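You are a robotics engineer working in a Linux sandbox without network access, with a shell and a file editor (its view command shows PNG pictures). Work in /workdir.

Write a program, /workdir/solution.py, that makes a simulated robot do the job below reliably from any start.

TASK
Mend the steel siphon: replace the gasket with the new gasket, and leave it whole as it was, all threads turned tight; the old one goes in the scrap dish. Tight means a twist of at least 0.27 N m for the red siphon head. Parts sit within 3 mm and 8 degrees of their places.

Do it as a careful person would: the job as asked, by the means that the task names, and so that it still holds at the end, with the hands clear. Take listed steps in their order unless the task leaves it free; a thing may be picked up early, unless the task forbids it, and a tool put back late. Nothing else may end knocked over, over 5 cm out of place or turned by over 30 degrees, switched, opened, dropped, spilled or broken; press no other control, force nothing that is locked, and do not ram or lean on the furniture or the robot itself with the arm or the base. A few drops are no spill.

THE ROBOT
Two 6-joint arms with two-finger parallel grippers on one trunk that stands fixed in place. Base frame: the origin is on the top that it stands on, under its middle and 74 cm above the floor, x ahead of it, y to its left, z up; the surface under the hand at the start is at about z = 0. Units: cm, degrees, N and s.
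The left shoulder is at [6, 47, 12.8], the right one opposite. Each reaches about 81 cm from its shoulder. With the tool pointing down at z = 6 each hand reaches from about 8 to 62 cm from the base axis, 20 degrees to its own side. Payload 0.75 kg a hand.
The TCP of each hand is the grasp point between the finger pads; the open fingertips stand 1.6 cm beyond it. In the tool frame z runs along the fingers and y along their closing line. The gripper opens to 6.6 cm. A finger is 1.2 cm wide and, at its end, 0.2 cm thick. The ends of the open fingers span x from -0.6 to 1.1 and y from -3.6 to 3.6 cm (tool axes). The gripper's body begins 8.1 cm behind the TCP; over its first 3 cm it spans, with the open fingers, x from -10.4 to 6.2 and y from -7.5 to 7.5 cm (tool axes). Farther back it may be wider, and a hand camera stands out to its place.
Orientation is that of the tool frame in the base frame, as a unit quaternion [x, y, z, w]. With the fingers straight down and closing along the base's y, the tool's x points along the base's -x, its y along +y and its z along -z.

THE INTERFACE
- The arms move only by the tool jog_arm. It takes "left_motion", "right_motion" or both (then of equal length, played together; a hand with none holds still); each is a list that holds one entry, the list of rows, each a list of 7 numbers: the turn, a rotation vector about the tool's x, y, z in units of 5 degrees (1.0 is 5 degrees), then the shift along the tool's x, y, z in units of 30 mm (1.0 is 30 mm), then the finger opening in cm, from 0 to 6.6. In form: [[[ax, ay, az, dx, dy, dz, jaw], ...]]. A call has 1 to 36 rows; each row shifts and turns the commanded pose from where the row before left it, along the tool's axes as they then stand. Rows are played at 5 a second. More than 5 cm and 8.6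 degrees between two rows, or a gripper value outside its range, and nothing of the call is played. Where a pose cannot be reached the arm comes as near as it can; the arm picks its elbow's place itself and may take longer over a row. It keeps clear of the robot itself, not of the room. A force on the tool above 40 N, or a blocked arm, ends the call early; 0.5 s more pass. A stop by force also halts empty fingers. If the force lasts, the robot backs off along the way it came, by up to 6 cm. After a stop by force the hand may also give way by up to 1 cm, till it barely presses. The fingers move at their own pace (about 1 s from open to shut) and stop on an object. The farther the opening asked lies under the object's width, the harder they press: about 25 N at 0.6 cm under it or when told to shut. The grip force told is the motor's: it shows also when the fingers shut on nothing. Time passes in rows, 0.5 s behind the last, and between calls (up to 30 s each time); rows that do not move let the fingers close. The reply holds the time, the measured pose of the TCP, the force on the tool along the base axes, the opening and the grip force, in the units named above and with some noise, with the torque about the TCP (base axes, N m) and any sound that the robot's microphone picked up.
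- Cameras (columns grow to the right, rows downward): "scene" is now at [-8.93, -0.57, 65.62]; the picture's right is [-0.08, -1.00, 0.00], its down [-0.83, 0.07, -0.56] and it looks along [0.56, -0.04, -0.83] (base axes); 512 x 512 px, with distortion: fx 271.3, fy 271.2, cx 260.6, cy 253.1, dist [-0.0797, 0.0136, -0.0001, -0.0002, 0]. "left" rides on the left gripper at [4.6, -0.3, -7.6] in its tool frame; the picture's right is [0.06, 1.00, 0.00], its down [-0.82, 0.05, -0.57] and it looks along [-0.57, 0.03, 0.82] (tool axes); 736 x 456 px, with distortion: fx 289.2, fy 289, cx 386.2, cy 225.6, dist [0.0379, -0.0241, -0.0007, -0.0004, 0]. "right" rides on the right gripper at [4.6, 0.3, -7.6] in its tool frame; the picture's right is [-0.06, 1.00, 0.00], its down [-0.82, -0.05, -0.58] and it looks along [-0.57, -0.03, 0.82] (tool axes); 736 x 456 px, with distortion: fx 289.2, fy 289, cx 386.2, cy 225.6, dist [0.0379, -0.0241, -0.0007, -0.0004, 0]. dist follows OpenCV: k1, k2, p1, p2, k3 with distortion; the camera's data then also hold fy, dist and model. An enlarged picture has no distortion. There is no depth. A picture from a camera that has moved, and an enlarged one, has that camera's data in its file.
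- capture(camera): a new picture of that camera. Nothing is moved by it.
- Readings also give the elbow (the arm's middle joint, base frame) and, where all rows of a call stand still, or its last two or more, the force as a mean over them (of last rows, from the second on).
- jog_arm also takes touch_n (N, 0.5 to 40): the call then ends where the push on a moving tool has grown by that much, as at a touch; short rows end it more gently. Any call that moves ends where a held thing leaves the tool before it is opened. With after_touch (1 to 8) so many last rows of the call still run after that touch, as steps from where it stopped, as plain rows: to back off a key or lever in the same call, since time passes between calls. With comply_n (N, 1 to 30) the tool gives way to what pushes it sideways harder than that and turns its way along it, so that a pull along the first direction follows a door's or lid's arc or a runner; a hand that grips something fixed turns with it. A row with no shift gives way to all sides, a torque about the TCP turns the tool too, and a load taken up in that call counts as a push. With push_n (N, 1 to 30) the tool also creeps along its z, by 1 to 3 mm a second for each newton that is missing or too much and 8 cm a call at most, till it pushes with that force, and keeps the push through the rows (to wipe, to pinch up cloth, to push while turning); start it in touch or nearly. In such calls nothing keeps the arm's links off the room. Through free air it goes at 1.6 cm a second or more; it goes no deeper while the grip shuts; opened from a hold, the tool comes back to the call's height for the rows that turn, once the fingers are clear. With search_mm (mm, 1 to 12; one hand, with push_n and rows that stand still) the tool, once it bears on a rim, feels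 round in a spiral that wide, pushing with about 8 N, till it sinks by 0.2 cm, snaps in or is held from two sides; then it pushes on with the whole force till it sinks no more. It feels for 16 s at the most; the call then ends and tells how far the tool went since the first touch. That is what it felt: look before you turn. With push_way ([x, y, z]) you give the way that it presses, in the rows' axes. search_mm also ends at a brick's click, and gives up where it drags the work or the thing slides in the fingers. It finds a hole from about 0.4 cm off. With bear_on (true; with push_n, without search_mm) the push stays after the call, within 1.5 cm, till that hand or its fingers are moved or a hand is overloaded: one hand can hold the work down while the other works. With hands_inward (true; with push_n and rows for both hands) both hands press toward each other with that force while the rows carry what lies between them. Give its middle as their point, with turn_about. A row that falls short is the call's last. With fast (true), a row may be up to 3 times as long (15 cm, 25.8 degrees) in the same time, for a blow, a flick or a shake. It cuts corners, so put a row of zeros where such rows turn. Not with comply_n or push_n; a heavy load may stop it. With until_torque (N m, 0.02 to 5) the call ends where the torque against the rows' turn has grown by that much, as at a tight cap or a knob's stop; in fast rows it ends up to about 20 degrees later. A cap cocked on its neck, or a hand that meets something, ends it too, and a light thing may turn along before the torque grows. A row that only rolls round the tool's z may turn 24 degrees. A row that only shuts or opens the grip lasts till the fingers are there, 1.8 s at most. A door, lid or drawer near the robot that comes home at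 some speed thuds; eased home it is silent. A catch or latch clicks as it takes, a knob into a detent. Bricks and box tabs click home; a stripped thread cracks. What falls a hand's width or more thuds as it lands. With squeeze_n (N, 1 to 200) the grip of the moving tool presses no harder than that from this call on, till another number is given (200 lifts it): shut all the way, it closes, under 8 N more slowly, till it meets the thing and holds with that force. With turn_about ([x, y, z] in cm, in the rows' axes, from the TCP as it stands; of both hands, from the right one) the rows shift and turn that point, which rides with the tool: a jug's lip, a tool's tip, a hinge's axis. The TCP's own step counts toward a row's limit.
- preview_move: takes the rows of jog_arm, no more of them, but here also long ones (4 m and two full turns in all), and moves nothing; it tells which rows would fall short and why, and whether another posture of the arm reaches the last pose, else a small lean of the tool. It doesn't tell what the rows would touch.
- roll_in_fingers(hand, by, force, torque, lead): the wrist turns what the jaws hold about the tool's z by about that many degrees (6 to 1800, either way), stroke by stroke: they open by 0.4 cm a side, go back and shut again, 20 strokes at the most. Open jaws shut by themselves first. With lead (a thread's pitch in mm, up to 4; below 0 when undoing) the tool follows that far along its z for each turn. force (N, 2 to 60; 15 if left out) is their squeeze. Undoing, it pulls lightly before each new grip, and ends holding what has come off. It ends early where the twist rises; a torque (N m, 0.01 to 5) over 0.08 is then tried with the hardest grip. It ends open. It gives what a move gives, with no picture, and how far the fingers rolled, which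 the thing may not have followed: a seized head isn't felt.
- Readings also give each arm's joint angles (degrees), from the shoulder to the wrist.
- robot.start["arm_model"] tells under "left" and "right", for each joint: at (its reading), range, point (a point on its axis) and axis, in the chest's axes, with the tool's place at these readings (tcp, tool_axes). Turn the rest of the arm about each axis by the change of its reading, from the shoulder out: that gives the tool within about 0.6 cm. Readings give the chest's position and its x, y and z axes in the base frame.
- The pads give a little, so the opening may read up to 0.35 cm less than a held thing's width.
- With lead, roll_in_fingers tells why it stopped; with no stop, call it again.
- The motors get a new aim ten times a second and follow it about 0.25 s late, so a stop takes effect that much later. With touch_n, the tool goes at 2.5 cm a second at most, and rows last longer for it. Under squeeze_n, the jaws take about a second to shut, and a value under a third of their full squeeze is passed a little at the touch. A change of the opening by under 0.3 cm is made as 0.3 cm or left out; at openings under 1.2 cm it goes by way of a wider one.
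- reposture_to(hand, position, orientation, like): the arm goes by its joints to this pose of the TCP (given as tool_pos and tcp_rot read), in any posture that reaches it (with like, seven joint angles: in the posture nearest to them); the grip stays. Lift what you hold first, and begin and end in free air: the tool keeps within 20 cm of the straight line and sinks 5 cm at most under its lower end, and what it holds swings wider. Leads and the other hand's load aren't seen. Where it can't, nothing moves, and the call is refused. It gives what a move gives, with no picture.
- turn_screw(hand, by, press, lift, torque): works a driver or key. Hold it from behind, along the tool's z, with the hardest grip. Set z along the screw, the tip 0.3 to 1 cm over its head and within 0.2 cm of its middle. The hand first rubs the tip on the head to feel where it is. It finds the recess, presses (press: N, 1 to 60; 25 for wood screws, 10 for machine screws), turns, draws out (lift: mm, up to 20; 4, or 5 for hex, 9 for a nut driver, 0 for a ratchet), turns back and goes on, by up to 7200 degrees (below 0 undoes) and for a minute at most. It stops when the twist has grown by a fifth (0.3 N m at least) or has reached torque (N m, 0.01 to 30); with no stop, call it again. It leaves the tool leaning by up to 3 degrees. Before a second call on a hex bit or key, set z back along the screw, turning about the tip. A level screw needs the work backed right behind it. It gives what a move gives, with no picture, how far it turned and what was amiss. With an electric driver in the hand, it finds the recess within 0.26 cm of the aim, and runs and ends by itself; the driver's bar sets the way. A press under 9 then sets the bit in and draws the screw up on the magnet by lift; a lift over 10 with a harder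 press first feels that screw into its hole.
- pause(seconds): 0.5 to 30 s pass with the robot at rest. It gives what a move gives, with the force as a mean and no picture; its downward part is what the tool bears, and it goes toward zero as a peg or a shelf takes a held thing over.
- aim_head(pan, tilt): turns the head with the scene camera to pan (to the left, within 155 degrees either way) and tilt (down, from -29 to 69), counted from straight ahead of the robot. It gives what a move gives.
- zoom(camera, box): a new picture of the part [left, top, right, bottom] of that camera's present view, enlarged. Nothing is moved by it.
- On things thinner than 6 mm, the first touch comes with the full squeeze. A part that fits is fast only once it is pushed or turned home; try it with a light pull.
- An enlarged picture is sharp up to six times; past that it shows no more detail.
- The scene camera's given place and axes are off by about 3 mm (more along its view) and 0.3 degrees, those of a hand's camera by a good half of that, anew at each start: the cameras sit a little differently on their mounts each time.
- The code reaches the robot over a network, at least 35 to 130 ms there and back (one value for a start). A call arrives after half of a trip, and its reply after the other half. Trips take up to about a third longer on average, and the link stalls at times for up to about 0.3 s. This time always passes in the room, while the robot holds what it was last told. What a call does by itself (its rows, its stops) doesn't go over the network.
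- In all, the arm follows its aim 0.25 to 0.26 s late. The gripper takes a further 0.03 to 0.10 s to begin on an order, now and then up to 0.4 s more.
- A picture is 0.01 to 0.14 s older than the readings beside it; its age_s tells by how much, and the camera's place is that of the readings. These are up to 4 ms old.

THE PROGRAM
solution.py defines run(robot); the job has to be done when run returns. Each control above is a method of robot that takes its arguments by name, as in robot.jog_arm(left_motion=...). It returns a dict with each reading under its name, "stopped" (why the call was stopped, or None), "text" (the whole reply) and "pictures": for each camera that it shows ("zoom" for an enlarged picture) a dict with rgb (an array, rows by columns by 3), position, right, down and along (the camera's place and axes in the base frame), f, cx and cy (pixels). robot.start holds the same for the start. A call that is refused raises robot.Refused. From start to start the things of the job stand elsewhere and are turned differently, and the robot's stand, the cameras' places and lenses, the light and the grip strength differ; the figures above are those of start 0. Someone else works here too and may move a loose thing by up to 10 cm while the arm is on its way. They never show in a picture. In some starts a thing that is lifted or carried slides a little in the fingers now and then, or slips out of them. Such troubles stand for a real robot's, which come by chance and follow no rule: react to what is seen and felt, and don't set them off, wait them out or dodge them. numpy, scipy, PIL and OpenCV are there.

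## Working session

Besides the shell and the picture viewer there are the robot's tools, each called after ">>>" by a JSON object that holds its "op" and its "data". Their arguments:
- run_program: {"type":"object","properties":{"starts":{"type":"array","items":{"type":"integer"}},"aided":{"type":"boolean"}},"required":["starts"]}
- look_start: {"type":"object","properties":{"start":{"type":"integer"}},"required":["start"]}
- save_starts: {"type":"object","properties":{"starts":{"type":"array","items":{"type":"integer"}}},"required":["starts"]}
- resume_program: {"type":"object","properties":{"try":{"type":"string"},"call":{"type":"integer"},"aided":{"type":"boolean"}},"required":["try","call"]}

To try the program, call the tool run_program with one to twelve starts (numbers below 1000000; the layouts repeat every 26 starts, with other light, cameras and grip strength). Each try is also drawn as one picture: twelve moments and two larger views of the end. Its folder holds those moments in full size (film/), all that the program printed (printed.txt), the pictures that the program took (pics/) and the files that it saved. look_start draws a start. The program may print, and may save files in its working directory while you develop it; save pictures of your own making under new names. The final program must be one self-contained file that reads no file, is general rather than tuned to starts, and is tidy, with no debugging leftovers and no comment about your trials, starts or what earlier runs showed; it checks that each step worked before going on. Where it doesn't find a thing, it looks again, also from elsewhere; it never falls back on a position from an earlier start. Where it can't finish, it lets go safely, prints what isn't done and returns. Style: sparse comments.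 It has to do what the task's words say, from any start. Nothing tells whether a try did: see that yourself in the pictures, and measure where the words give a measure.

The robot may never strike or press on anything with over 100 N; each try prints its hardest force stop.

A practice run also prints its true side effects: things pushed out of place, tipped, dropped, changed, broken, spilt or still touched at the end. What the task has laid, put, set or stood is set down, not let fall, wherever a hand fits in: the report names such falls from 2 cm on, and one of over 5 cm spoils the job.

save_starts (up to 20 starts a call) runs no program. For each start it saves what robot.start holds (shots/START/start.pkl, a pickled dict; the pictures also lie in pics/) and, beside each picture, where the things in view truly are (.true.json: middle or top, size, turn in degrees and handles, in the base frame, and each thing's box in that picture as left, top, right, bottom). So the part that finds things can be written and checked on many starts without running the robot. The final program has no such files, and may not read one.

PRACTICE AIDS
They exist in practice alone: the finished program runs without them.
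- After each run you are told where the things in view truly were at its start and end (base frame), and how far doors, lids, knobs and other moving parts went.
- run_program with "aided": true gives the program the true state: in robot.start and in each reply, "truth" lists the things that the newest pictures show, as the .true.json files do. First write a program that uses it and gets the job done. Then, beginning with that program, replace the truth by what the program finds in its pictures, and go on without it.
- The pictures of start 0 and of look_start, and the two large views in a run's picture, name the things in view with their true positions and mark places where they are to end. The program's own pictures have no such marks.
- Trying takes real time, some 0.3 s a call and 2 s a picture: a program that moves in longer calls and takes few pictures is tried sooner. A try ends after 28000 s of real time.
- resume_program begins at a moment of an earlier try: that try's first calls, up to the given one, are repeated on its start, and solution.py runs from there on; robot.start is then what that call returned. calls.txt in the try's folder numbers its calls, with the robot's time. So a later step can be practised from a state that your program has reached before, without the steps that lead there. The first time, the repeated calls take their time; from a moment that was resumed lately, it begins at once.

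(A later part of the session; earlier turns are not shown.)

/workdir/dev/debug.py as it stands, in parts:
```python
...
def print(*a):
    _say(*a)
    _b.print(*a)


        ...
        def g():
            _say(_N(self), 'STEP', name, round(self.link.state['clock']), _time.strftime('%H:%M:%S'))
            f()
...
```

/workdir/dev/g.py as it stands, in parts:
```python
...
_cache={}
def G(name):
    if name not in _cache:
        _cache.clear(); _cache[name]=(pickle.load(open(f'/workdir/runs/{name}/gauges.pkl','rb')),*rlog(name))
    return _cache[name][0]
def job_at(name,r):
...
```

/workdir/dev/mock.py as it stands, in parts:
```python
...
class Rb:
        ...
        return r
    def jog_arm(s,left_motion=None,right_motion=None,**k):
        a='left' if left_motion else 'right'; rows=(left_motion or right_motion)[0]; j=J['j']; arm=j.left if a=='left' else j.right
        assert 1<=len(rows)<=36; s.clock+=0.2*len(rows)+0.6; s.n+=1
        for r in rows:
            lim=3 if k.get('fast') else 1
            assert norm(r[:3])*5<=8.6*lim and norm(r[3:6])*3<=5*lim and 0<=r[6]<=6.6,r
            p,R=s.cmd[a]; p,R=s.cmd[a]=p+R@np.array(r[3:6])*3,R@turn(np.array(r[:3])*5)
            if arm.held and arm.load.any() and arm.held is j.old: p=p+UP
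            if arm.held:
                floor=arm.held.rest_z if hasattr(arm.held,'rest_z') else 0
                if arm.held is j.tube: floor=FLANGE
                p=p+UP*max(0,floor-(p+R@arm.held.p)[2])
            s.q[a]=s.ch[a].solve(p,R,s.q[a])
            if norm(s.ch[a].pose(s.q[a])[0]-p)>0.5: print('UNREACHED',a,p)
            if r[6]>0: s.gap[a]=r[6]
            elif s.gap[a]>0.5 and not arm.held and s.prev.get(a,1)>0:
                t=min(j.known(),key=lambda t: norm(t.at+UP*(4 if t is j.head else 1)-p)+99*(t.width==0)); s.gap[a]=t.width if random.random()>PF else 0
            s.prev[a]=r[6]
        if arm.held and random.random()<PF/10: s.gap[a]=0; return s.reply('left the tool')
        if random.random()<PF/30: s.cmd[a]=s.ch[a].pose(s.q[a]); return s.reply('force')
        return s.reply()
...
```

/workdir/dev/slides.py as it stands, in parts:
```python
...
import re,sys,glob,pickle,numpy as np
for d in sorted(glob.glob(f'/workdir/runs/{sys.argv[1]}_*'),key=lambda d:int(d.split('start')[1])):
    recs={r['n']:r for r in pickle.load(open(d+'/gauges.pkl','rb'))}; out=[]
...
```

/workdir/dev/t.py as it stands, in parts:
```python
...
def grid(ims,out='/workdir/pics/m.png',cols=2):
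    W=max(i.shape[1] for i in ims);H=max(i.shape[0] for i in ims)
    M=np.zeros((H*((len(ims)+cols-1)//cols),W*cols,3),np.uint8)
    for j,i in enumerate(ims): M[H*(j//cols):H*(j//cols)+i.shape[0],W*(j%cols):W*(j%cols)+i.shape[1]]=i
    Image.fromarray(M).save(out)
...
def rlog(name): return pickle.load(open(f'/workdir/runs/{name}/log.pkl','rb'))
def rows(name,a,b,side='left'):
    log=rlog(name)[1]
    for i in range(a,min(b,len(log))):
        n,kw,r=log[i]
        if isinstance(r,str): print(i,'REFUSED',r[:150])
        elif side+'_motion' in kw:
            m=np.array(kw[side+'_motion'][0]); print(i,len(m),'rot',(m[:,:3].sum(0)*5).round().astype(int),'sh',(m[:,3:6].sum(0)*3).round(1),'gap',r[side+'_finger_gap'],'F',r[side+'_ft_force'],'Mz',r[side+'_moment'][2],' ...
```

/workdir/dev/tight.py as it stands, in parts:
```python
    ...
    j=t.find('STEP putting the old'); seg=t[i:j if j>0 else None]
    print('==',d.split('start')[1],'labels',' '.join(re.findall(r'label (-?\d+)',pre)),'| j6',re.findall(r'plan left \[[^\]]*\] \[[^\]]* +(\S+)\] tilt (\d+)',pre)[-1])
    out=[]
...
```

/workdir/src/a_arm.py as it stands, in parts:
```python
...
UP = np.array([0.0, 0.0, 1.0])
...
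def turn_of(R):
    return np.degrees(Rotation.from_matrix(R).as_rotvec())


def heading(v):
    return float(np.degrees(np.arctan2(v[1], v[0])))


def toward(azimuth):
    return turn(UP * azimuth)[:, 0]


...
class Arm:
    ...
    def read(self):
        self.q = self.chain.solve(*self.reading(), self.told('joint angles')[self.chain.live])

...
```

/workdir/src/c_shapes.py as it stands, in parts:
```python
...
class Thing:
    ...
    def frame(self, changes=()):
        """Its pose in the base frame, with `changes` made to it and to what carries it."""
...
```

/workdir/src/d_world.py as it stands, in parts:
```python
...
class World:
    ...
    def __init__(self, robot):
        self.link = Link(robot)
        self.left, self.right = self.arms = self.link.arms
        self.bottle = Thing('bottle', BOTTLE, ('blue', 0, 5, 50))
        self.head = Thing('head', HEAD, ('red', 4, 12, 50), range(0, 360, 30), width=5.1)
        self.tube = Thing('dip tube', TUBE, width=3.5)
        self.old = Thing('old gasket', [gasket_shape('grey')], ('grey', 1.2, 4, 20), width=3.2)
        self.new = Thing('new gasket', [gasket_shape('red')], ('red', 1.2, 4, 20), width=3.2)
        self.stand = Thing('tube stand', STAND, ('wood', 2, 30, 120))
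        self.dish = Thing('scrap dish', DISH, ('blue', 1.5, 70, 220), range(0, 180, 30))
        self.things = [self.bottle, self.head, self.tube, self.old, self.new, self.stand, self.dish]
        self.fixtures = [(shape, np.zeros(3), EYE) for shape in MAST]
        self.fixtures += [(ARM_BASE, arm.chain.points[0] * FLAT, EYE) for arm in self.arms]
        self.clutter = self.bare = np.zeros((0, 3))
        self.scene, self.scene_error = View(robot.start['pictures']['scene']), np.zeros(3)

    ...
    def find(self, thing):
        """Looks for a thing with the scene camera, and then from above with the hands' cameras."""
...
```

```bash
cd /workdir && export OMP_NUM_THREADS=1; grep "turn \|shut" runs/032_start39/debug.txt | head -16 | cut -c1-130; cat > /tmp/b1.py <<'E'
exec(open('/workdir/dev/t.py').read())
for n,a,b in (('032_start41',363,371),('032_start41',391,395),('032_start41',440,450),('032_start42',365,370),('032_start42',398,404)):
    print(n); rows(n,a,b,'right')
grid([np.array(Image.open(f'/workdir/runs/{f}')) for f in ('032_start41/g0366.jpg','032_start42/g0365.jpg')],cols=1)
E
python3 /tmp/b1.py | cut -c1-130
```

```text
label -180 undone 0 28 shut head 5.02 32.5 err [.02 -.02 -.04] [.07 .06 -.05]
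30 turn 133 undone 133 M -0.2 err [.30 .42 0] 5.02
label -176 undone 128 48 shut head 4.94 32.9 err [.03 .02 -.03] [.12 -.17 .14]
50 turn 180 undone 308 M -0.21 err [.49 .17 .25] 4.94
label -176 undone 309 67 shut head 4.99 33.2 err [.05 -.07 .08] [.13 -.04 .02]
69 turn 180 undone 489 M -0.17 err [.42 .13 .10] 5.02
label -176 undone 489 88 shut head 5.04 33.5 err [-.01 -.05 -.07] [.06 -.03 -.02]
90 turn 180 undone 669 M -0.13 err [.51 .60 .10] 5.02
label -171 undone 663 106 shut head 5.04 33.2 err [-.03 -.01 .03] [.01 -.12 -.05]
108 turn 180 undone 843 M -0.21 err [.66 .64 .07] 5.02
label -165 undone 839 123 shut head 5.06 33.2 err [-.01 -.01 0] [.05 -.02 -.01]
125 turn 180 undone 1018 M -0.15 err [.63 .79 .09] 5.04
label -157 undone 1011 144 shut head 5.02 32.5 err [-.08 -.10 -.04] [0 -.15 0]
146 turn 84 undone 1095 M -0.34 err [.36 .43 .04] 5.02
label -147 undone 1085 163 shut head 5.12 32.5 err [.10 -.04 -.02] [.15 .08 -.05]
165 turn 15 undone 1100 M -0.08 err [.14 .02 -.10] 5.12
032_start41
363 1 rot [0 0 0] sh [-0.2  0.   0.1] gap 3.42 F [-1.0, -1.5, -5.5] Mz -0.06 p [25.51, 9.15, 36.15] 
366 4 rot [0 0 0] sh [-1.1 -0.3  0.2] gap 3.42 F [4.7, 8.4, 1.8] Mz 0.06 p [25.46, 9.17, 35.36] 
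367 4 rot [0 0 0] sh [-1.   0.1  0.4] gap 3.42 F [4.8, 6.6, 3.4] Mz 0.03 p [25.51, 9.18, 35.2] 
368 7 rot [ 0 -1  0] sh [ 2.5  0.2 -0.3] gap 3.42 F [-3.5, -8.5, -5.2] Mz -0.04 p [25.4, 9.15, 37.54] 
032_start41
391 4 rot [0 0 0] sh [-1.   0.2  0.1] gap 3.42 F [4.5, 9.1, 1.8] Mz 0.08 p [25.33, 9.2, 35.44] 
392 4 rot [0 0 0] sh [-0.9  0.1  0.3] gap 3.42 F [3.9, 8.1, 4.5] Mz 0.02 p [25.39, 9.1, 35.25] 
393 7 rot [ 0 -1  0] sh [ 2.5  0.2 -0.3] gap 3.42 F [-4.7, -7.9, -4.1] Mz -0.06 p [25.41, 9.14, 37.59] 
032_start41
440 4 rot [ 0 -1  1] sh [-1.6  0.2  0.6] gap 3.42 F [3.2, 5.0, 2.5] Mz 0.09 p [25.45, 9.2, 35.17] 
441 4 rot [0 0 0] sh [-0.8  0.1  0.3] gap 3.42 F [-1.2, 0.6, 1.2] Mz -0.11 p [25.42, 9.14, 34.81] 
442 6 rot [0 0 0] sh [-1.9  0.1  0.7] gap 3.42 F [0.3, 0.5, 2.5] Mz 0.1 p [25.53, 9.2, 33.14] 
443 18 rot [0 0 0] sh [-11.    0.2   2.9] gap 3.42 F [0.1, 0.9, 2.8] Mz -0.08 p [25.73, 9.29, 21.69] 
444 1 rot [0 0 0] sh [-0.2  0.   0. ] gap 3.42 F [0.0, 1.1, 2.3] Mz -0.1 p [25.74, 9.28, 21.56] 
445 1 rot [0 0 0] sh [-0.2  0.   0. ] gap 3.42 F [-0.4, 0.5, 2.6] Mz -0.03 p [25.77, 9.27, 21.31] 
446 1 rot [0 0 0] sh [-0.2  0.   0. ] gap 3.42 F [0.5, 1.0, 3.3] Mz -0.09 p [25.74, 9.27, 21.19] 
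447 1 rot [0 0 0] sh [-0.2  0.   0. ] gap 3.42 F [-0.3, 0.9, 2.9] Mz -0.07 p [25.74, 9.29, 21.0] 
448 1 rot [0 0 0] sh [-0.2  0.   0. ] gap 3.42 F [0.8, 0.6, 1.8] Mz 0.05 p [25.75, 9.28, 20.78] 
449 1 rot [0 0 0] sh [-0.2  0.   0. ] gap 3.42 F [-0.3, 1.9, 2.6] Mz -0.05 p [25.75, 9.24, 20.66] 
032_start42
365 4 rot [0 0 0] sh [-0.8 -0.2  0.4] gap 3.48 F [5.8, 9.6, 3.5] Mz 0.07 p [24.19, 9.8, 34.07] 
366 4 rot [0 0 0] sh [-0.8 -0.   0.3] gap 3.48 F [4.6, 7.5, 4.9] Mz 0.1 p [24.16, 9.73, 34.04] 
367 7 rot [ 0 -1  0] sh [ 2.4  0.6 -0.4] gap 3.48 F [-4.2, -8.5, -5.9] Mz -0.07 p [24.31, 9.84, 36.08] 
032_start42
398 4 rot [ 0 -1  0] sh [-1.3 -0.3  0.5] gap 3.48 F [6.2, 9.2, 2.2] Mz 0.09 p [24.19, 9.83, 33.82] 
399 4 rot [0 0 0] sh [-0.8 -0.1  0.3] gap 3.48 F [4.8, 9.5, 1.2] Mz 0.12 p [24.19, 9.81, 33.18] 
400 6 rot [ 0 -1  1] sh [-2.4  0.   1.2] gap 3.48 F [0.4, -1.2, 2.8] Mz 0.05 p [24.14, 9.79, 31.78] 
401 18 rot [2 1 0] sh [-10.6  -1.2   3.6] gap 3.48 F [0.6, -2.2, 3.2] Mz -0.11 p [23.8, 9.75, 20.75] 
402 1 rot [0 0 0] sh [-0.2 -0.   0.1] gap 3.48 F [0.7, -2.1, 3.9] Mz -0.1 p [23.79, 9.75, 20.67] 
403 1 rot [0 0 0] sh [-0.2 -0.   0.1] gap 3.48 F [-0.2, -2.0, 4.1] Mz -0.08 p [23.8, 9.77, 20.54] 
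```

View /workdir/pics/m.png

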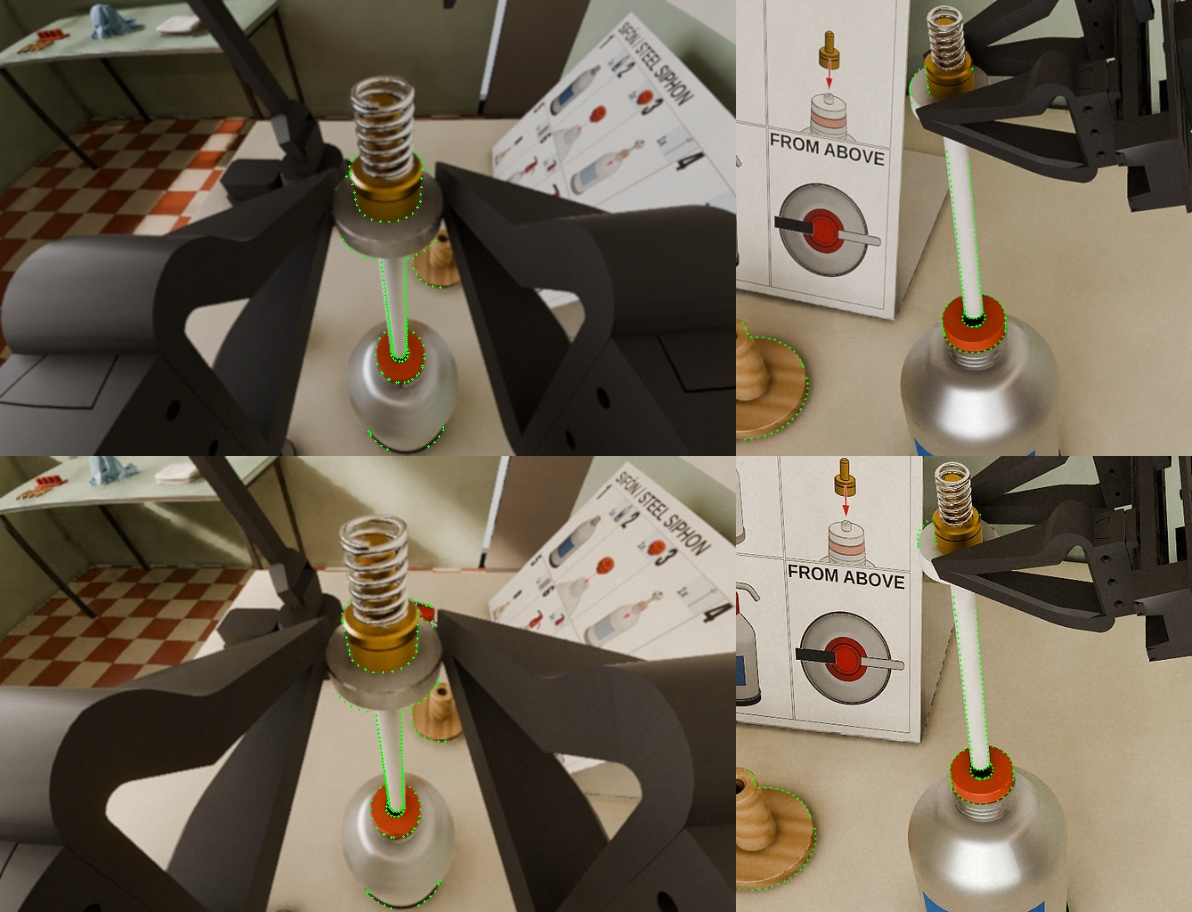

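```bash
cd /workdir && export OMP_NUM_THREADS=1; cat > /tmp/b2.py <<'E'
exec(open('/workdir/dev/g.py').read())
for d in sorted(glob.glob('/workdir/runs/03[12]_*')):
    name=d.split('/')[-1]; recs=G(name); _,st,log=_cache[name]
    rs=[r for r in recs if 'dip tube' in r['sought'] and 'new gasket' in r['sought']]
    out=[]
    for r in rs:
        n=r['n']; m=np.array(log[n][1]['right_motion'][0]) if 'right_motion' in log[n][1] else None
        if m is None or len(m)<4 or m[:,3].sum()*3>-0.6: continue
        nxt=[x['n'] for x in recs if x['n']>n][0]
        if nxt-n<9: continue
        j,_,_=job_at(name,r); a=j.right; a.q=r['arms'][1][1]
        p,R=r['after']['dip tube']; hole=r['after']['new gasket'][0]; tip=p-15*R[:,2]
        o,A=a.frame(); local=(tip-o)@A
        def at(i):
            j.link.state.update(log[i][2]); a.read(); o,A=a.frame(); return o+A@local-hole-UP*1.6
        e0=tip-hole-UP*1.6; e1=at(n); e2=at(n+1)
        f=lambda e:f'{e[0]:+.2f}{e[1]:+.2f}{e[2]:+.2f}'.replace('0.','.')
        print(name[2:3]+name[9:],f(e0),f(e1),f(e2),'MISS' if e2[2]>-0.6 else '')
E
python3 /tmp/b2.py
```

```text
114 +.04-.01+.54 +.13+.10-.14 +.09+.08-.83 
120 -.08+.03+.43 -.06+.12-.07 -.02+.07-1.19 
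122 -.03-.01+.54 +.10+.01-.34 +.08-.12-.93 
125 +.07+.01+.41 -.05+.14-.00 -.04+.14-.71 
126 +.06+.06+.50 +.00+.00-.38 -.01-.04-.98 
127 +.06-.05+.54 -.01+.09-.13 -.03+.02-.91 
128 -.01+.05+.30 -.01+.04-.53 -.03-.00-1.24 
129 -.01-.04+.32 -.01+.16-.03 -.05+.07-.81 
15 +.07-.02+.62 -.06+.07+.01 -.12+.17-.60 
230 -.02+.03+.64 +.01+.09+.08 -.00+.08-.65 
232 -.01+.01+.29 -.03-.00-.37 +.02+.10-1.10 
234 -.02-.08+.41 +.02+.05-.24 -.13-.01-1.07 
235 -.04-.03+.39 -.04+.00-.27 -.09-.05-.81 
236 -.02-.02+.40 +.09-.09-.39 -.05-.11-1.01 
238 +.02+.08+.83 +.09+.01+.11 -.09+.21-.48 MISS
239 +.02+.03+.52 +.01+.13-.07 +.01+.12-.54 MISS
240 -.04-.01+.44 +.06+.17-.14 -.01-.01-1.02 
241 +.01-.03+.54 -.06-.04-.26 +.06+.18-.43 MISS
241 -.06-.01+.71 -.13+.00-.14 +.04+.11-.34 MISS
241 +.04+.08+.52 -.12+.00-.14 -.04+.16-.29 MISS
241 +.08-.01+.50 +.05-.01-.43 +.06-.04-.80 
242 +.09+.02+.53 +.00-.02-.11 -.01+.16-.14 MISS
242 +.05-.01+.50 -.07-.04-.39 -.03-.04-1.05 
```

```bash
cd /workdir && export OMP_NUM_THREADS=1; cat dev/harness.py | head -50; cat > dev/ecc.py <<'E'
"""sideways give of the hand in each long stroke -> eccentricity along tool x"""
exec(open('/workdir/dev/t.py').read())
import re
for d in sorted(glob.glob(f'/workdir/runs/{sys.argv[1]}_*')):
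    st,log=rlog(d.split('/')[-1]); txt=open(d+'/debug.txt').read(); out=[]
    P=lambda i:(np.array(log[i][2]['left_tool_pos']),Rotation.from_quat(log[i][2]['left_tcp_rot']).as_matrix())
    for m in re.finditer(r'label (-?\d+) undone (-?\d+) (\d+) shut head',txt):
        n=int(m[3]); k=n
        while log[k][1].get('left_motion') and log[k][1]['left_motion'][0][0][6]==0 and k<n+6: k+=1
        (p0,R0),(p1,R1)=P(n),P(k-2)
        th=turn_of(R1@R0.T)[2]
        rot=sum(np.array(log[i][1]['left_motion'][0])[:,2].sum()*5 for i in range(n+1,k-1))
        if abs(rot)<150 or int(m[2])<50: continue
        t=toward(heading(p0-[6,47,0])+90); lever=(R0[:,0]-R1[:,0])@t
        out.append(f'{(p1-p0)@t/lever:+.2f}'.replace('0.','.')+('' if rot<0 else 't'))
    L=[int(x)%360 for x in re.findall(r'label (-?\d+)',txt[:txt.find('STEP lifting')])]
    print(d.split('/')[-1][2:].replace('_start','/'),f'drift {L[-1]-L[0]:2d}',*out)
E
python3 dev/ecc.py '03[12]'
```

```text
import pickle as _pickle
_run = run


class _Dev:
    def __init__(self, robot):
        self.robot, self.Refused, self.log, self.old = robot, robot.Refused, [], []
        self.start = robot.start
        if RESUME:
            self.start, old = _pickle.load(open(f'/workdir/runs/{RESUME[0]}/log.pkl', 'rb'))
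            self.old = old[:RESUME[1]]

    def count(self):
        return len(self.log)

    def __getattr__(self, name):
        def call(**kw):
            n = len(self.log)
            if n < len(self.old):
                assert self.old[n][0] == name, (n, self.old[n][0], name)
                r = self.old[n][2]
                if n == len(self.old) - 1:
                    print('---- live from here')
            else:
                try:
                    r = getattr(self.robot, name)(**kw)
                except self.Refused as e:
                    r = e.args[0]
            self.log.append((name, kw, r))
            if isinstance(r, str):
                raise self.Refused(r)
            return r
        return call


def run(robot):
    d = _Dev(robot)
    try:
        _run(d)
    finally:
        _pickle.dump(_GAUGES, open('gauges.pkl', 'wb'))
        _pickle.dump((d.start, d.log), open('log.pkl', 'wb'))
1/14 drift  3 +.09 +.15 +.19 +.03 +.12 -.06t -.03t +.02t +.05t +.11t
1/20 drift  1 -.11 -.12 -.07 -.15 -.14 +.07t +.11t +.06t +.06t +.05t
1/22 drift  6 +.15 +.24 +.07 -.06 +.01 +.04t +.12t +.14t +.06t +.04t
1/24 drift  1 -.09 -.14 -.16 -.12 -.02 +.02t +.06t +.05t +.05t +.04t
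1/25 drift  0 -.06 -.12 -.08 -.09 -.08 +.02t -.01t +.04t +.03t +.10t
1/26 drift  0 -.06 -.14 +.04 +.00 -.07 +.10t +.13t +.11t +.03t +.13t
1/27 drift  6 +.07 -.14 +.05 -.03 +.03 +.03t +.02t +.07t -.00t +.08t
1/28 drift  6 +.03 +.11 +.18 +.16 +.20 +.08t +.02t +.04t +.07t +.07t
1/29 drift 11 +.16 +.11 +.08 -.07 -.01 +.04t +.15t +.10t +.06t +.10t
1/30 drift  7 +.20 +.09 +.02 +.19 +.32
1/31 drift  4 +.30 +.25 +.26 +.31 +.23 -.01t -.00t +.02t +.04t +.07t
1/5 drift -1 +.05 -.00 +.07 +.05 +.06 +.03t +.01t +.03t +.02t +.04t
2/30 drift  9 +.13 +.11 +.07 +.13 +.01 +.11t +.16t +.21t +.17t +.24t
2/32 drift 11 +.00 -.00 +.14 +.21 +.27 +.07t +.12t +.07t +.05t +.09t
2/33 drift  7 -.01 -.06 -.01 +.09 +.03 +.00t -.02t +.05t -.05t -.08t
2/34 drift  1 +.06 +.14 +.07 +.11 +.00 +.05t +.04t +.16t +.11t +.11t
2/35 drift  7 +.43 +.32 +.25 +.42 +.51 +.16t +.00t +.13t +.08t +.16t
2/36 drift  5 +.10 +.08 +.19 +.07 +.13 -.02t +.01t +.04t +.04t +.05t
2/37 drift  2 -.05 -.20 -.17 -.02 -.08 +.07t -.14t +.03t +.00t +.07t
2/38 drift  0 -.29 -.18 -.12 -.20 -.28 +.16t +.11t +.35t +.13t +.04t
2/39 drift 33 +.26 +.17 +.37 +.49 +.49 +.03t +.04t +.04t +.01t +.04t
2/40 drift  3 +.22 +.28 +.24 +.22 +.34 +.04t +.02t +.02t +.04t +.09t
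2/41 drift  0 -.10 -.08 -.08 -.11 -.07 +.08t +.22t +.07t +.06t +.07t
2/42 drift  2 +.23 +.19 +.28 +.21 +.23 -.06t +.05t -.02t +.03t +.05t
```

```bash
cd /workdir; wc -l src/*.py; cat mk.sh; cat src/a_arm.py
```

```text
  386 src/a_arm.py
  350 src/b_vis.py
   87 src/c_shapes.py
  282 src/d_world.py
  546 src/e_job.py
 1651 total
cd /workdir; cat src/[a-z]_*.py > solution.py
if [ "$1" = final ]; then python3 -m py_compile solution.py && echo built final; exit; fi
cat dev/debug.py dev/record.py >> solution.py
if [ -n "$1" ]; then echo "RESUME=('$1',$2)" >> solution.py; else echo "RESUME=None" >> solution.py; fi
cat dev/harness.py >> solution.py; python3 -m py_compile solution.py && echo built
"""Replaces the gasket of a soda siphon.

The left hand unscrews the head and changes the gaskets while the right hand holds the dip tube with its valve and
spring. The motors' readings are some degrees off, so every grasp and fit is measured in pictures first.
"""
from contextlib import suppress
from copy import copy

import cv2
import numpy as np
from scipy.spatial import ConvexHull, KDTree
from scipy.spatial.transform import Rotation

UP = np.array([0.0, 0.0, 1.0])
FLAT = np.array([1.0, 1.0, 0.0])
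EYE = np.eye(3)
OPEN = 6.6
STIFFNESS = np.array([0.75, 3.5, 3.0, 0.7, 0.65, 0.4])  # N m per degree of each joint
MISREADING = np.array([0.6, 0.7, 0.8, 2.0, 2.0, 3.0])  # degrees that each joint's reading may be off


class Miss(Exception):
    """A step did not work."""


def norm(v):
    return float(np.linalg.norm(v))


def unit(v):
    return np.asarray(v, float) / norm(v)


def wrap(angle, period=360):
    return (angle + period / 2) % period - period / 2


def turn(degrees):
    return cv2.Rodrigues(np.radians(np.asarray(degrees, float)))[0]


def turn_of(R):
    return np.degrees(Rotation.from_matrix(R).as_rotvec())


def heading(v):
    return float(np.degrees(np.arctan2(v[1], v[0])))


def toward(azimuth):
    return turn(UP * azimuth)[:, 0]


def tool_axes(azimuth, pitch=90, roll=0):
    """Fingers toward `azimuth` and `pitch` below level; with no roll the camera is underneath or behind."""
    return turn(UP * azimuth) @ turn([0, 90 + pitch, 0]) @ turn(UP * roll)


class Chain:
    """The kinematics of an arm's six joints."""

    def __init__(self, model, chest):
        self.live = [i for i, axis in enumerate(model['axis']) if norm(axis) > 0.5]
        self.home, self.limits, points, axes = (np.array(model[k], float)[self.live] for k in ('at', 'range', 'point', 'axis'))
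        self.points = points + chest
        self.axes = axes / np.linalg.norm(axes, axis=1, keepdims=True)
        self.tcp = np.array(model['tcp'], float) + chest
        self.R = Rotation.from_matrix(np.array(model['tool_axes'], float).T).as_matrix()
        self.shoulder = self.points[1]
        self.upper, self.fore = norm(self.points[2] - self.points[1]), norm(self.points[4] - self.points[2])
        self.hand = norm(self.tcp - self.points[4])

    def links(self, q):
        """The tool's pose, and a point and the direction of each joint's axis."""
        R, t, points, axes = EYE, np.zeros(3), [], []
        for point, axis, angle in zip(self.points, self.axes, q - self.home):
            points.append(R @ point + t)
            axes.append(R @ axis)
            R = R @ turn(axis * angle)
            t = points[-1] - R @ point
        return R @ self.tcp + t, R @ self.R, np.array(points), np.array(axes)

    def pose(self, q):
        return self.links(q)[:2]

    def solve(self, p, R, q):
        q = np.array(q, float)
        for _ in range(60):
            at, axes_now, points, axes = self.links(q)
            error = np.r_[p - at, 20 * np.radians(turn_of(R @ axes_now.T))]
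            if norm(error) < 0.005:
                break
            J = np.vstack([np.cross(axes, at - points).T, 20 * axes.T])
            step = np.degrees(np.linalg.solve(J.T @ J + 0.5 * np.eye(6), J.T @ error))
            q = np.clip(q + step * min(1.0, 20 / max(np.abs(step).max(), 1e-9)), *self.limits.T)
        return q

    def posture(self, p, R, wrist=(0, 70)):
        """Joint angles for a pose, with the forearm's roll and the wrist's bend near `wrist`; None if out of reach."""
        q = np.array([heading(p - self.shoulder) * np.sign(self.axes[0, 2]), 0, 100, *wrist, 0])
        _, axes_now, _, axes = self.links(q)
        q[5] = np.clip(heading(axes_now.T @ R[:, 0]) * np.sign(axes[5] @ axes_now[:, 2]), -170, 170)
        q = self.solve(p, R, q)
        at, axes_now = self.pose(q)
        room = min((q - self.limits[:, 0]).min(), (self.limits[:, 1] - q).min())
        return q if norm(at - p) + norm(turn_of(R @ axes_now.T)) < 0.2 and room > 5 else None


class Link:
    """Calls the robot and keeps its newest readings."""

    def __init__(self, robot):
        self.robot, self.state = robot, dict(robot.start)
        self.arms = [Arm(self, side) for side in ('left', 'right')]

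    def call(self, control, **arguments):
        try:
            reply = getattr(self.robot, control)(**arguments)
        except self.robot.Refused as refusal:
            raise Miss(f'{control} was refused: {refusal}') from refusal
        self.state.update(reply)
        for arm in self.arms:
            if f'{arm.side}_tool_pos' in reply:
                arm.read()
        return reply

    def picture(self, camera, box=None):
        if box is None:
            return View(self.call('capture', camera=camera)['pictures'][camera])
        return View(self.call('zoom', camera=camera, box=box)['pictures']['zoom'])


class Arm:
    """Moves one arm in true poses, making up for reading errors, sag and joint friction."""

    def __init__(self, link, side):
        self.link, self.side = link, side
        self.chain = Chain(link.state['arm_model'][side], np.array(link.state['chest position'], float))
        self.offsets, self.load, self.way, self.trim = np.zeros((4, 6))
        self.jaw = OPEN
        self.held, self.gauged_at = None, None
        self.read()
        self.command, self.aim = self.reading(), self.q
        self.mount = self.camera = View(link.state['pictures'][side]).seen_from(*self.command)

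    def told(self, name):
        return np.array(self.link.state[f'{self.side}_{name}'], float)

    def reading(self):
        return self.told('tool_pos'), Rotation.from_quat(self.told('tcp_rot')).as_matrix()

    def read(self):
        self.q = self.chain.solve(*self.reading(), self.told('joint angles')[self.chain.live])

    @property
    def gap(self):
        return float(self.told('finger_gap'))

    @property
    def at(self):
        return self.pose(self.q)[0]

    @property
    def goal(self):
        return self.pose(self.aim)

    def pose(self, q):
        return self.chain.pose(q + self.offsets)

    def frame(self, changes=()):
        return self.pose(self.q + (changes[self] if self in changes else 0))

    def adopt(self, change):
        self.offsets, self.gauged_at = self.offsets + change, self.q

    def doubt(self):
        """How far the offsets may be off; that grows with the way from where they were last measured."""
        if self.gauged_at is None:
            return MISREADING
        return MISREADING * min(0.15 + np.abs(self.q - self.gauged_at)[:5].max() / 100, 0.6)

    def bodies(self, q, gap):
        """The gripper and the links as they stand at the true joint angles q."""
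        p, R, points, _ = self.chain.links(q)
        hand = fingers(gap, FINGER_BULK) + [(block, np.zeros(3), EYE) for block in GRIPPER]
        links = []
        for start, end in ((points[1], points[2]), (points[2], points[4])):
            along, across = unit(end - start), unit(np.cross(end - start, UP + 1e-6))
            links.append((LINK, start, np.column_stack([across, np.cross(along, across), along])))
        return [(shape, p + R @ place, R @ axes) for shape, place, axes in hand] + links[::-1]

    def azimuth(self, p):
        return heading(p - self.chain.shoulder)

    def leaned(self, p, R):
        """R, leaning outward just enough for the arm to reach p."""
        chain = self.chain
        axis = unit(np.cross(p - chain.shoulder, UP))
        for angle in np.arange(0, 45, 0.5):
            tilted = turn(axis * angle) @ R
            if norm(p - chain.hand * tilted[:, 2] - chain.shoulder) < chain.upper + chain.fore - 1.2:
                break
        return tilted

    def raised(self, q, height):
        """The true joint angles that hold the tool at least that high over where q has it."""
        p, R = self.chain.pose(q)
        p = p + UP * max(height - p[2], 0)
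        return self.chain.solve(p, self.leaned(p, R), q)

    def backed(self, q, distance):
        p, R = self.chain.pose(q)
        p = p - distance * R[:, 2]
        return self.chain.solve(p, self.leaned(p, R), q)

    def carrying(self, p, yaw):
        """The tool's pose that has the held thing upright at p, or as nearly upright as the arm's reach allows."""
        R = turn(UP * yaw) @ self.held.R.T
        R = self.leaned(p - R @ self.held.p, R)
        return p - R @ self.held.p, R

    def lead(self, q):
        """How far the command has to lie beyond q."""
        p, _, points, axes = self.chain.links(q)
        sag = np.zeros(6)
        sag[1:3] = 0.0205 * np.cross(0.75 * points[4] + 0.25 * p - points[1:3], UP) @ axes[1]
        sag[3:5] = 0.011 * axes[3:5] @ np.cross(p - points[4], UP)
        friction = np.array([0.2, 0.15 + 0.5 * abs(sag[1]), 0.4, 0.2, 0.07, 0.12])
        return sag + friction * self.way + self.trim + self.load

    def play(self, poses, **options):
        rows = []
        for p, R in poses:
            p0, R0 = self.command
            w = turn_of(R0.T @ R)
            n = int(max(norm(p - p0) / 4.5, norm(w) / 8.2)) + 1
            for k in range(n):
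                shift = (p - p0) @ R0 @ turn(w * k / n)
                rows.append([*map(float, w / n / 5), *map(float, shift / n / 3), float(self.jaw)])
            self.command = p, R
        for k in range(0, len(rows), 36):
            reply = self.link.call('jog_arm', **{f'{self.side}_motion': [rows[k:k + 36]]}, **options)
            trouble = reply['stopped'] or ('out of reach' in reply['text'] and 'it could not reach its aim')
            if trouble:
                self.aim, self.command = self.q, self.reading()
                self.load[:] = 0
            if self.held and self.gap < self.held.width - 1.2:
                lost, self.held = self.held, None
                lost.on = lost.p = None
                raise Miss(f'the {lost.name} slipped out of the {self.side} hand')
            if trouble:
                raise Miss(f'the {self.side} arm stopped: {trouble}')

    def follow(self, path, start=None):
        last, poses = self.aim if start is None else start, []
        for q in path:
            self.way = np.clip(self.way + (q - last) / 0.06, -1, 1)
            poses.append(self.chain.pose(q + self.lead(q)))
            last = q
        self.aim = last
        self.play(poses)

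    @staticmethod
    def eased(seconds):
        u = np.linspace(0, 1, int(seconds * 6.25) + 2)[1:]
        return u - 0.25 * np.sin(2 * np.pi * u) / (2 * np.pi)

    def line(self, p, R=None, speed=10.0, rest=0):
        p0, R0 = self.goal
        w = np.zeros(3) if R is None else turn_of(R @ R0.T)
        q, path = self.aim + self.offsets, []
        for s in self.eased(max(norm(p - p0) / speed, norm(w) / 35)):
            q = self.chain.solve(p0 + s * (p - p0), turn(s * w) @ R0, q)
            path.append(q - self.offsets)
        self.follow(path + path[-1:] * rest)

    def back(self, distance, speed=8.0):
        self.line(*self.chain.pose(self.backed(self.aim + self.offsets, distance)), speed=speed)

    def step(self, shift, speed=10.0, rest=0):
        self.line(self.goal[0] + shift, speed=speed, rest=rest)

    def swing(self, q, speed=35.0):
        """Goes by the joints to the readings q."""
        self.follow([self.aim + s * (q - self.aim) for s in self.eased(np.abs(q - self.aim).max() / speed)])

    def rolled(self, degrees):
        """The aim with the last joint turned, anticlockwise as seen from behind the tool."""
        _, R, _, axes = self.chain.links(self.aim)
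        return self.aim - np.eye(6)[5] * degrees * np.sign(axes[5] @ R[:, 2])

    def roll(self, degrees):
        self.swing(self.rolled(degrees), speed=48)

    def wiggle(self, degrees):
        self.follow([self.rolled(degrees * share) for share in (0.5, 1, 1, 0.5, 0, -0.5, -1, -1, -0.5, 0)])

    def twist(self):
        """The torque that resists a clockwise roll."""
        return -float(self.told('moment') @ self.reading()[1][:, 2])

    def settle(self, tolerance=0.05):
        p, R = self.goal
        for corrections in range(4):
            q = self.q
            at, axes = self.pose(q)
            if norm(p - at) > (1.2 if corrections else 2.5):
                self.aim = q
                self.back(4)
                raise Miss(f'the {self.side} hand is held up')
            if norm(p - at) < tolerance and norm(turn_of(R @ axes.T)) < 8 * tolerance:
                break
            error = self.aim - q
            short = (np.abs(self.way) > 0.9) & (error * self.way > 0)
            self.trim = np.clip(0.9 * self.trim + 0.3 * error * short, -1, 1)
            self.follow([self.aim], start=q)

    def reposture(self, q):
        """Goes to the readings q in one move of the robot's own, which also sets its commanded pose anew."""
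        self.way, self.trim, self.load = np.zeros((3, 6))
        p, R = self.chain.pose(q + self.lead(q))
        like = np.zeros(7)
        like[self.chain.live] = q
        self.link.call('reposture_to', hand=self.side, position=p.tolist(),
                       orientation=Rotation.from_matrix(R).as_quat().tolist(), like=like.tolist())
        self.command, self.aim = (p, R), q
        if np.abs(self.q - q).max() > 15:
            self.aim = self.q
            raise Miss(f'the {self.side} arm did not reach its posture')

    def grip(self, jaw, squeeze=200):
        self.jaw = jaw
        self.play([self.command] * 2, squeeze_n=squeeze)

    def hold(self, thing):
        """Notes that a thing is now between the fingers, which have centred it."""
        (p, R), (origin, axes) = thing.frame(), self.frame()
        if thing.round:
            R = turn(UP * (heading(axes[:, 1]) - 90))
        thing.on, thing.p, thing.R = self, (p - origin) @ axes * [1, 0, 1], axes.T @ R
        self.held = thing

    def release(self, jaw=OPEN):
        self.held = None
        self.grip(jaw)

    def press(self, newtons):
        """Leans on the joints so that the tool pushes down with that force where it stands."""
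        p, _, points, axes = self.chain.links(self.aim)
        self.load = np.cross(axes, p - points) @ (-UP * newtons) / 100 / STIFFNESS
        self.follow([self.aim] * 2)

    def lag(self):
        return self.at[2] - self.goal[0][2]

    def lower(self, most):
        """Sinks in small steps until the tool is held up; tells whether it was, within `most`."""
        least = np.inf
        for _ in range(int(most / 0.2) + 3):
            self.step(-0.2 * UP, speed=2)
            least = min(least, self.lag(), 0.15)
            if self.lag() > least + 0.35:
                self.step(UP * (self.lag() - 0.1), speed=2)
                return True
        return False

    def look(self, box=None):
        """A picture of the hand's camera, placed in the tool's frame."""
        taken = self.link.picture(self.side, box)
        R = taken.R.T @ self.mount.R
        self.q = self.chain.solve(taken.p - R @ self.mount.p, R, self.q)
        view = taken.moved(self.camera.p, self.camera.R)
        view.arm, view.q, view.cover = self, self.q, (copy(view), fingers(self.gap, FINGER_BULK))
        return view

    def placed(self, view, change=0.0):
        return view.carried(*self.pose(view.q + change))

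    def calibrate_camera(self):
        """Finds how the camera sits on its mount from where it sees the fingertips."""
        view = self.link.picture(self.side).moved(self.mount.p, self.mount.R)
        tips = fingers(self.gap, FINGER_TIP) + fingers(self.gap, FINGER_ROOT)
        x, agreeing, wanted = fit(lambda x: [(view.shifted(x), tips)], [0.2] * 6, (24, 12, 6, 3))
        if agreeing.sum() < 0.6 * wanted.sum():
            raise Miss(f'the {self.side} camera does not show its fingertips clearly')
        self.camera = view.shifted(x)
```

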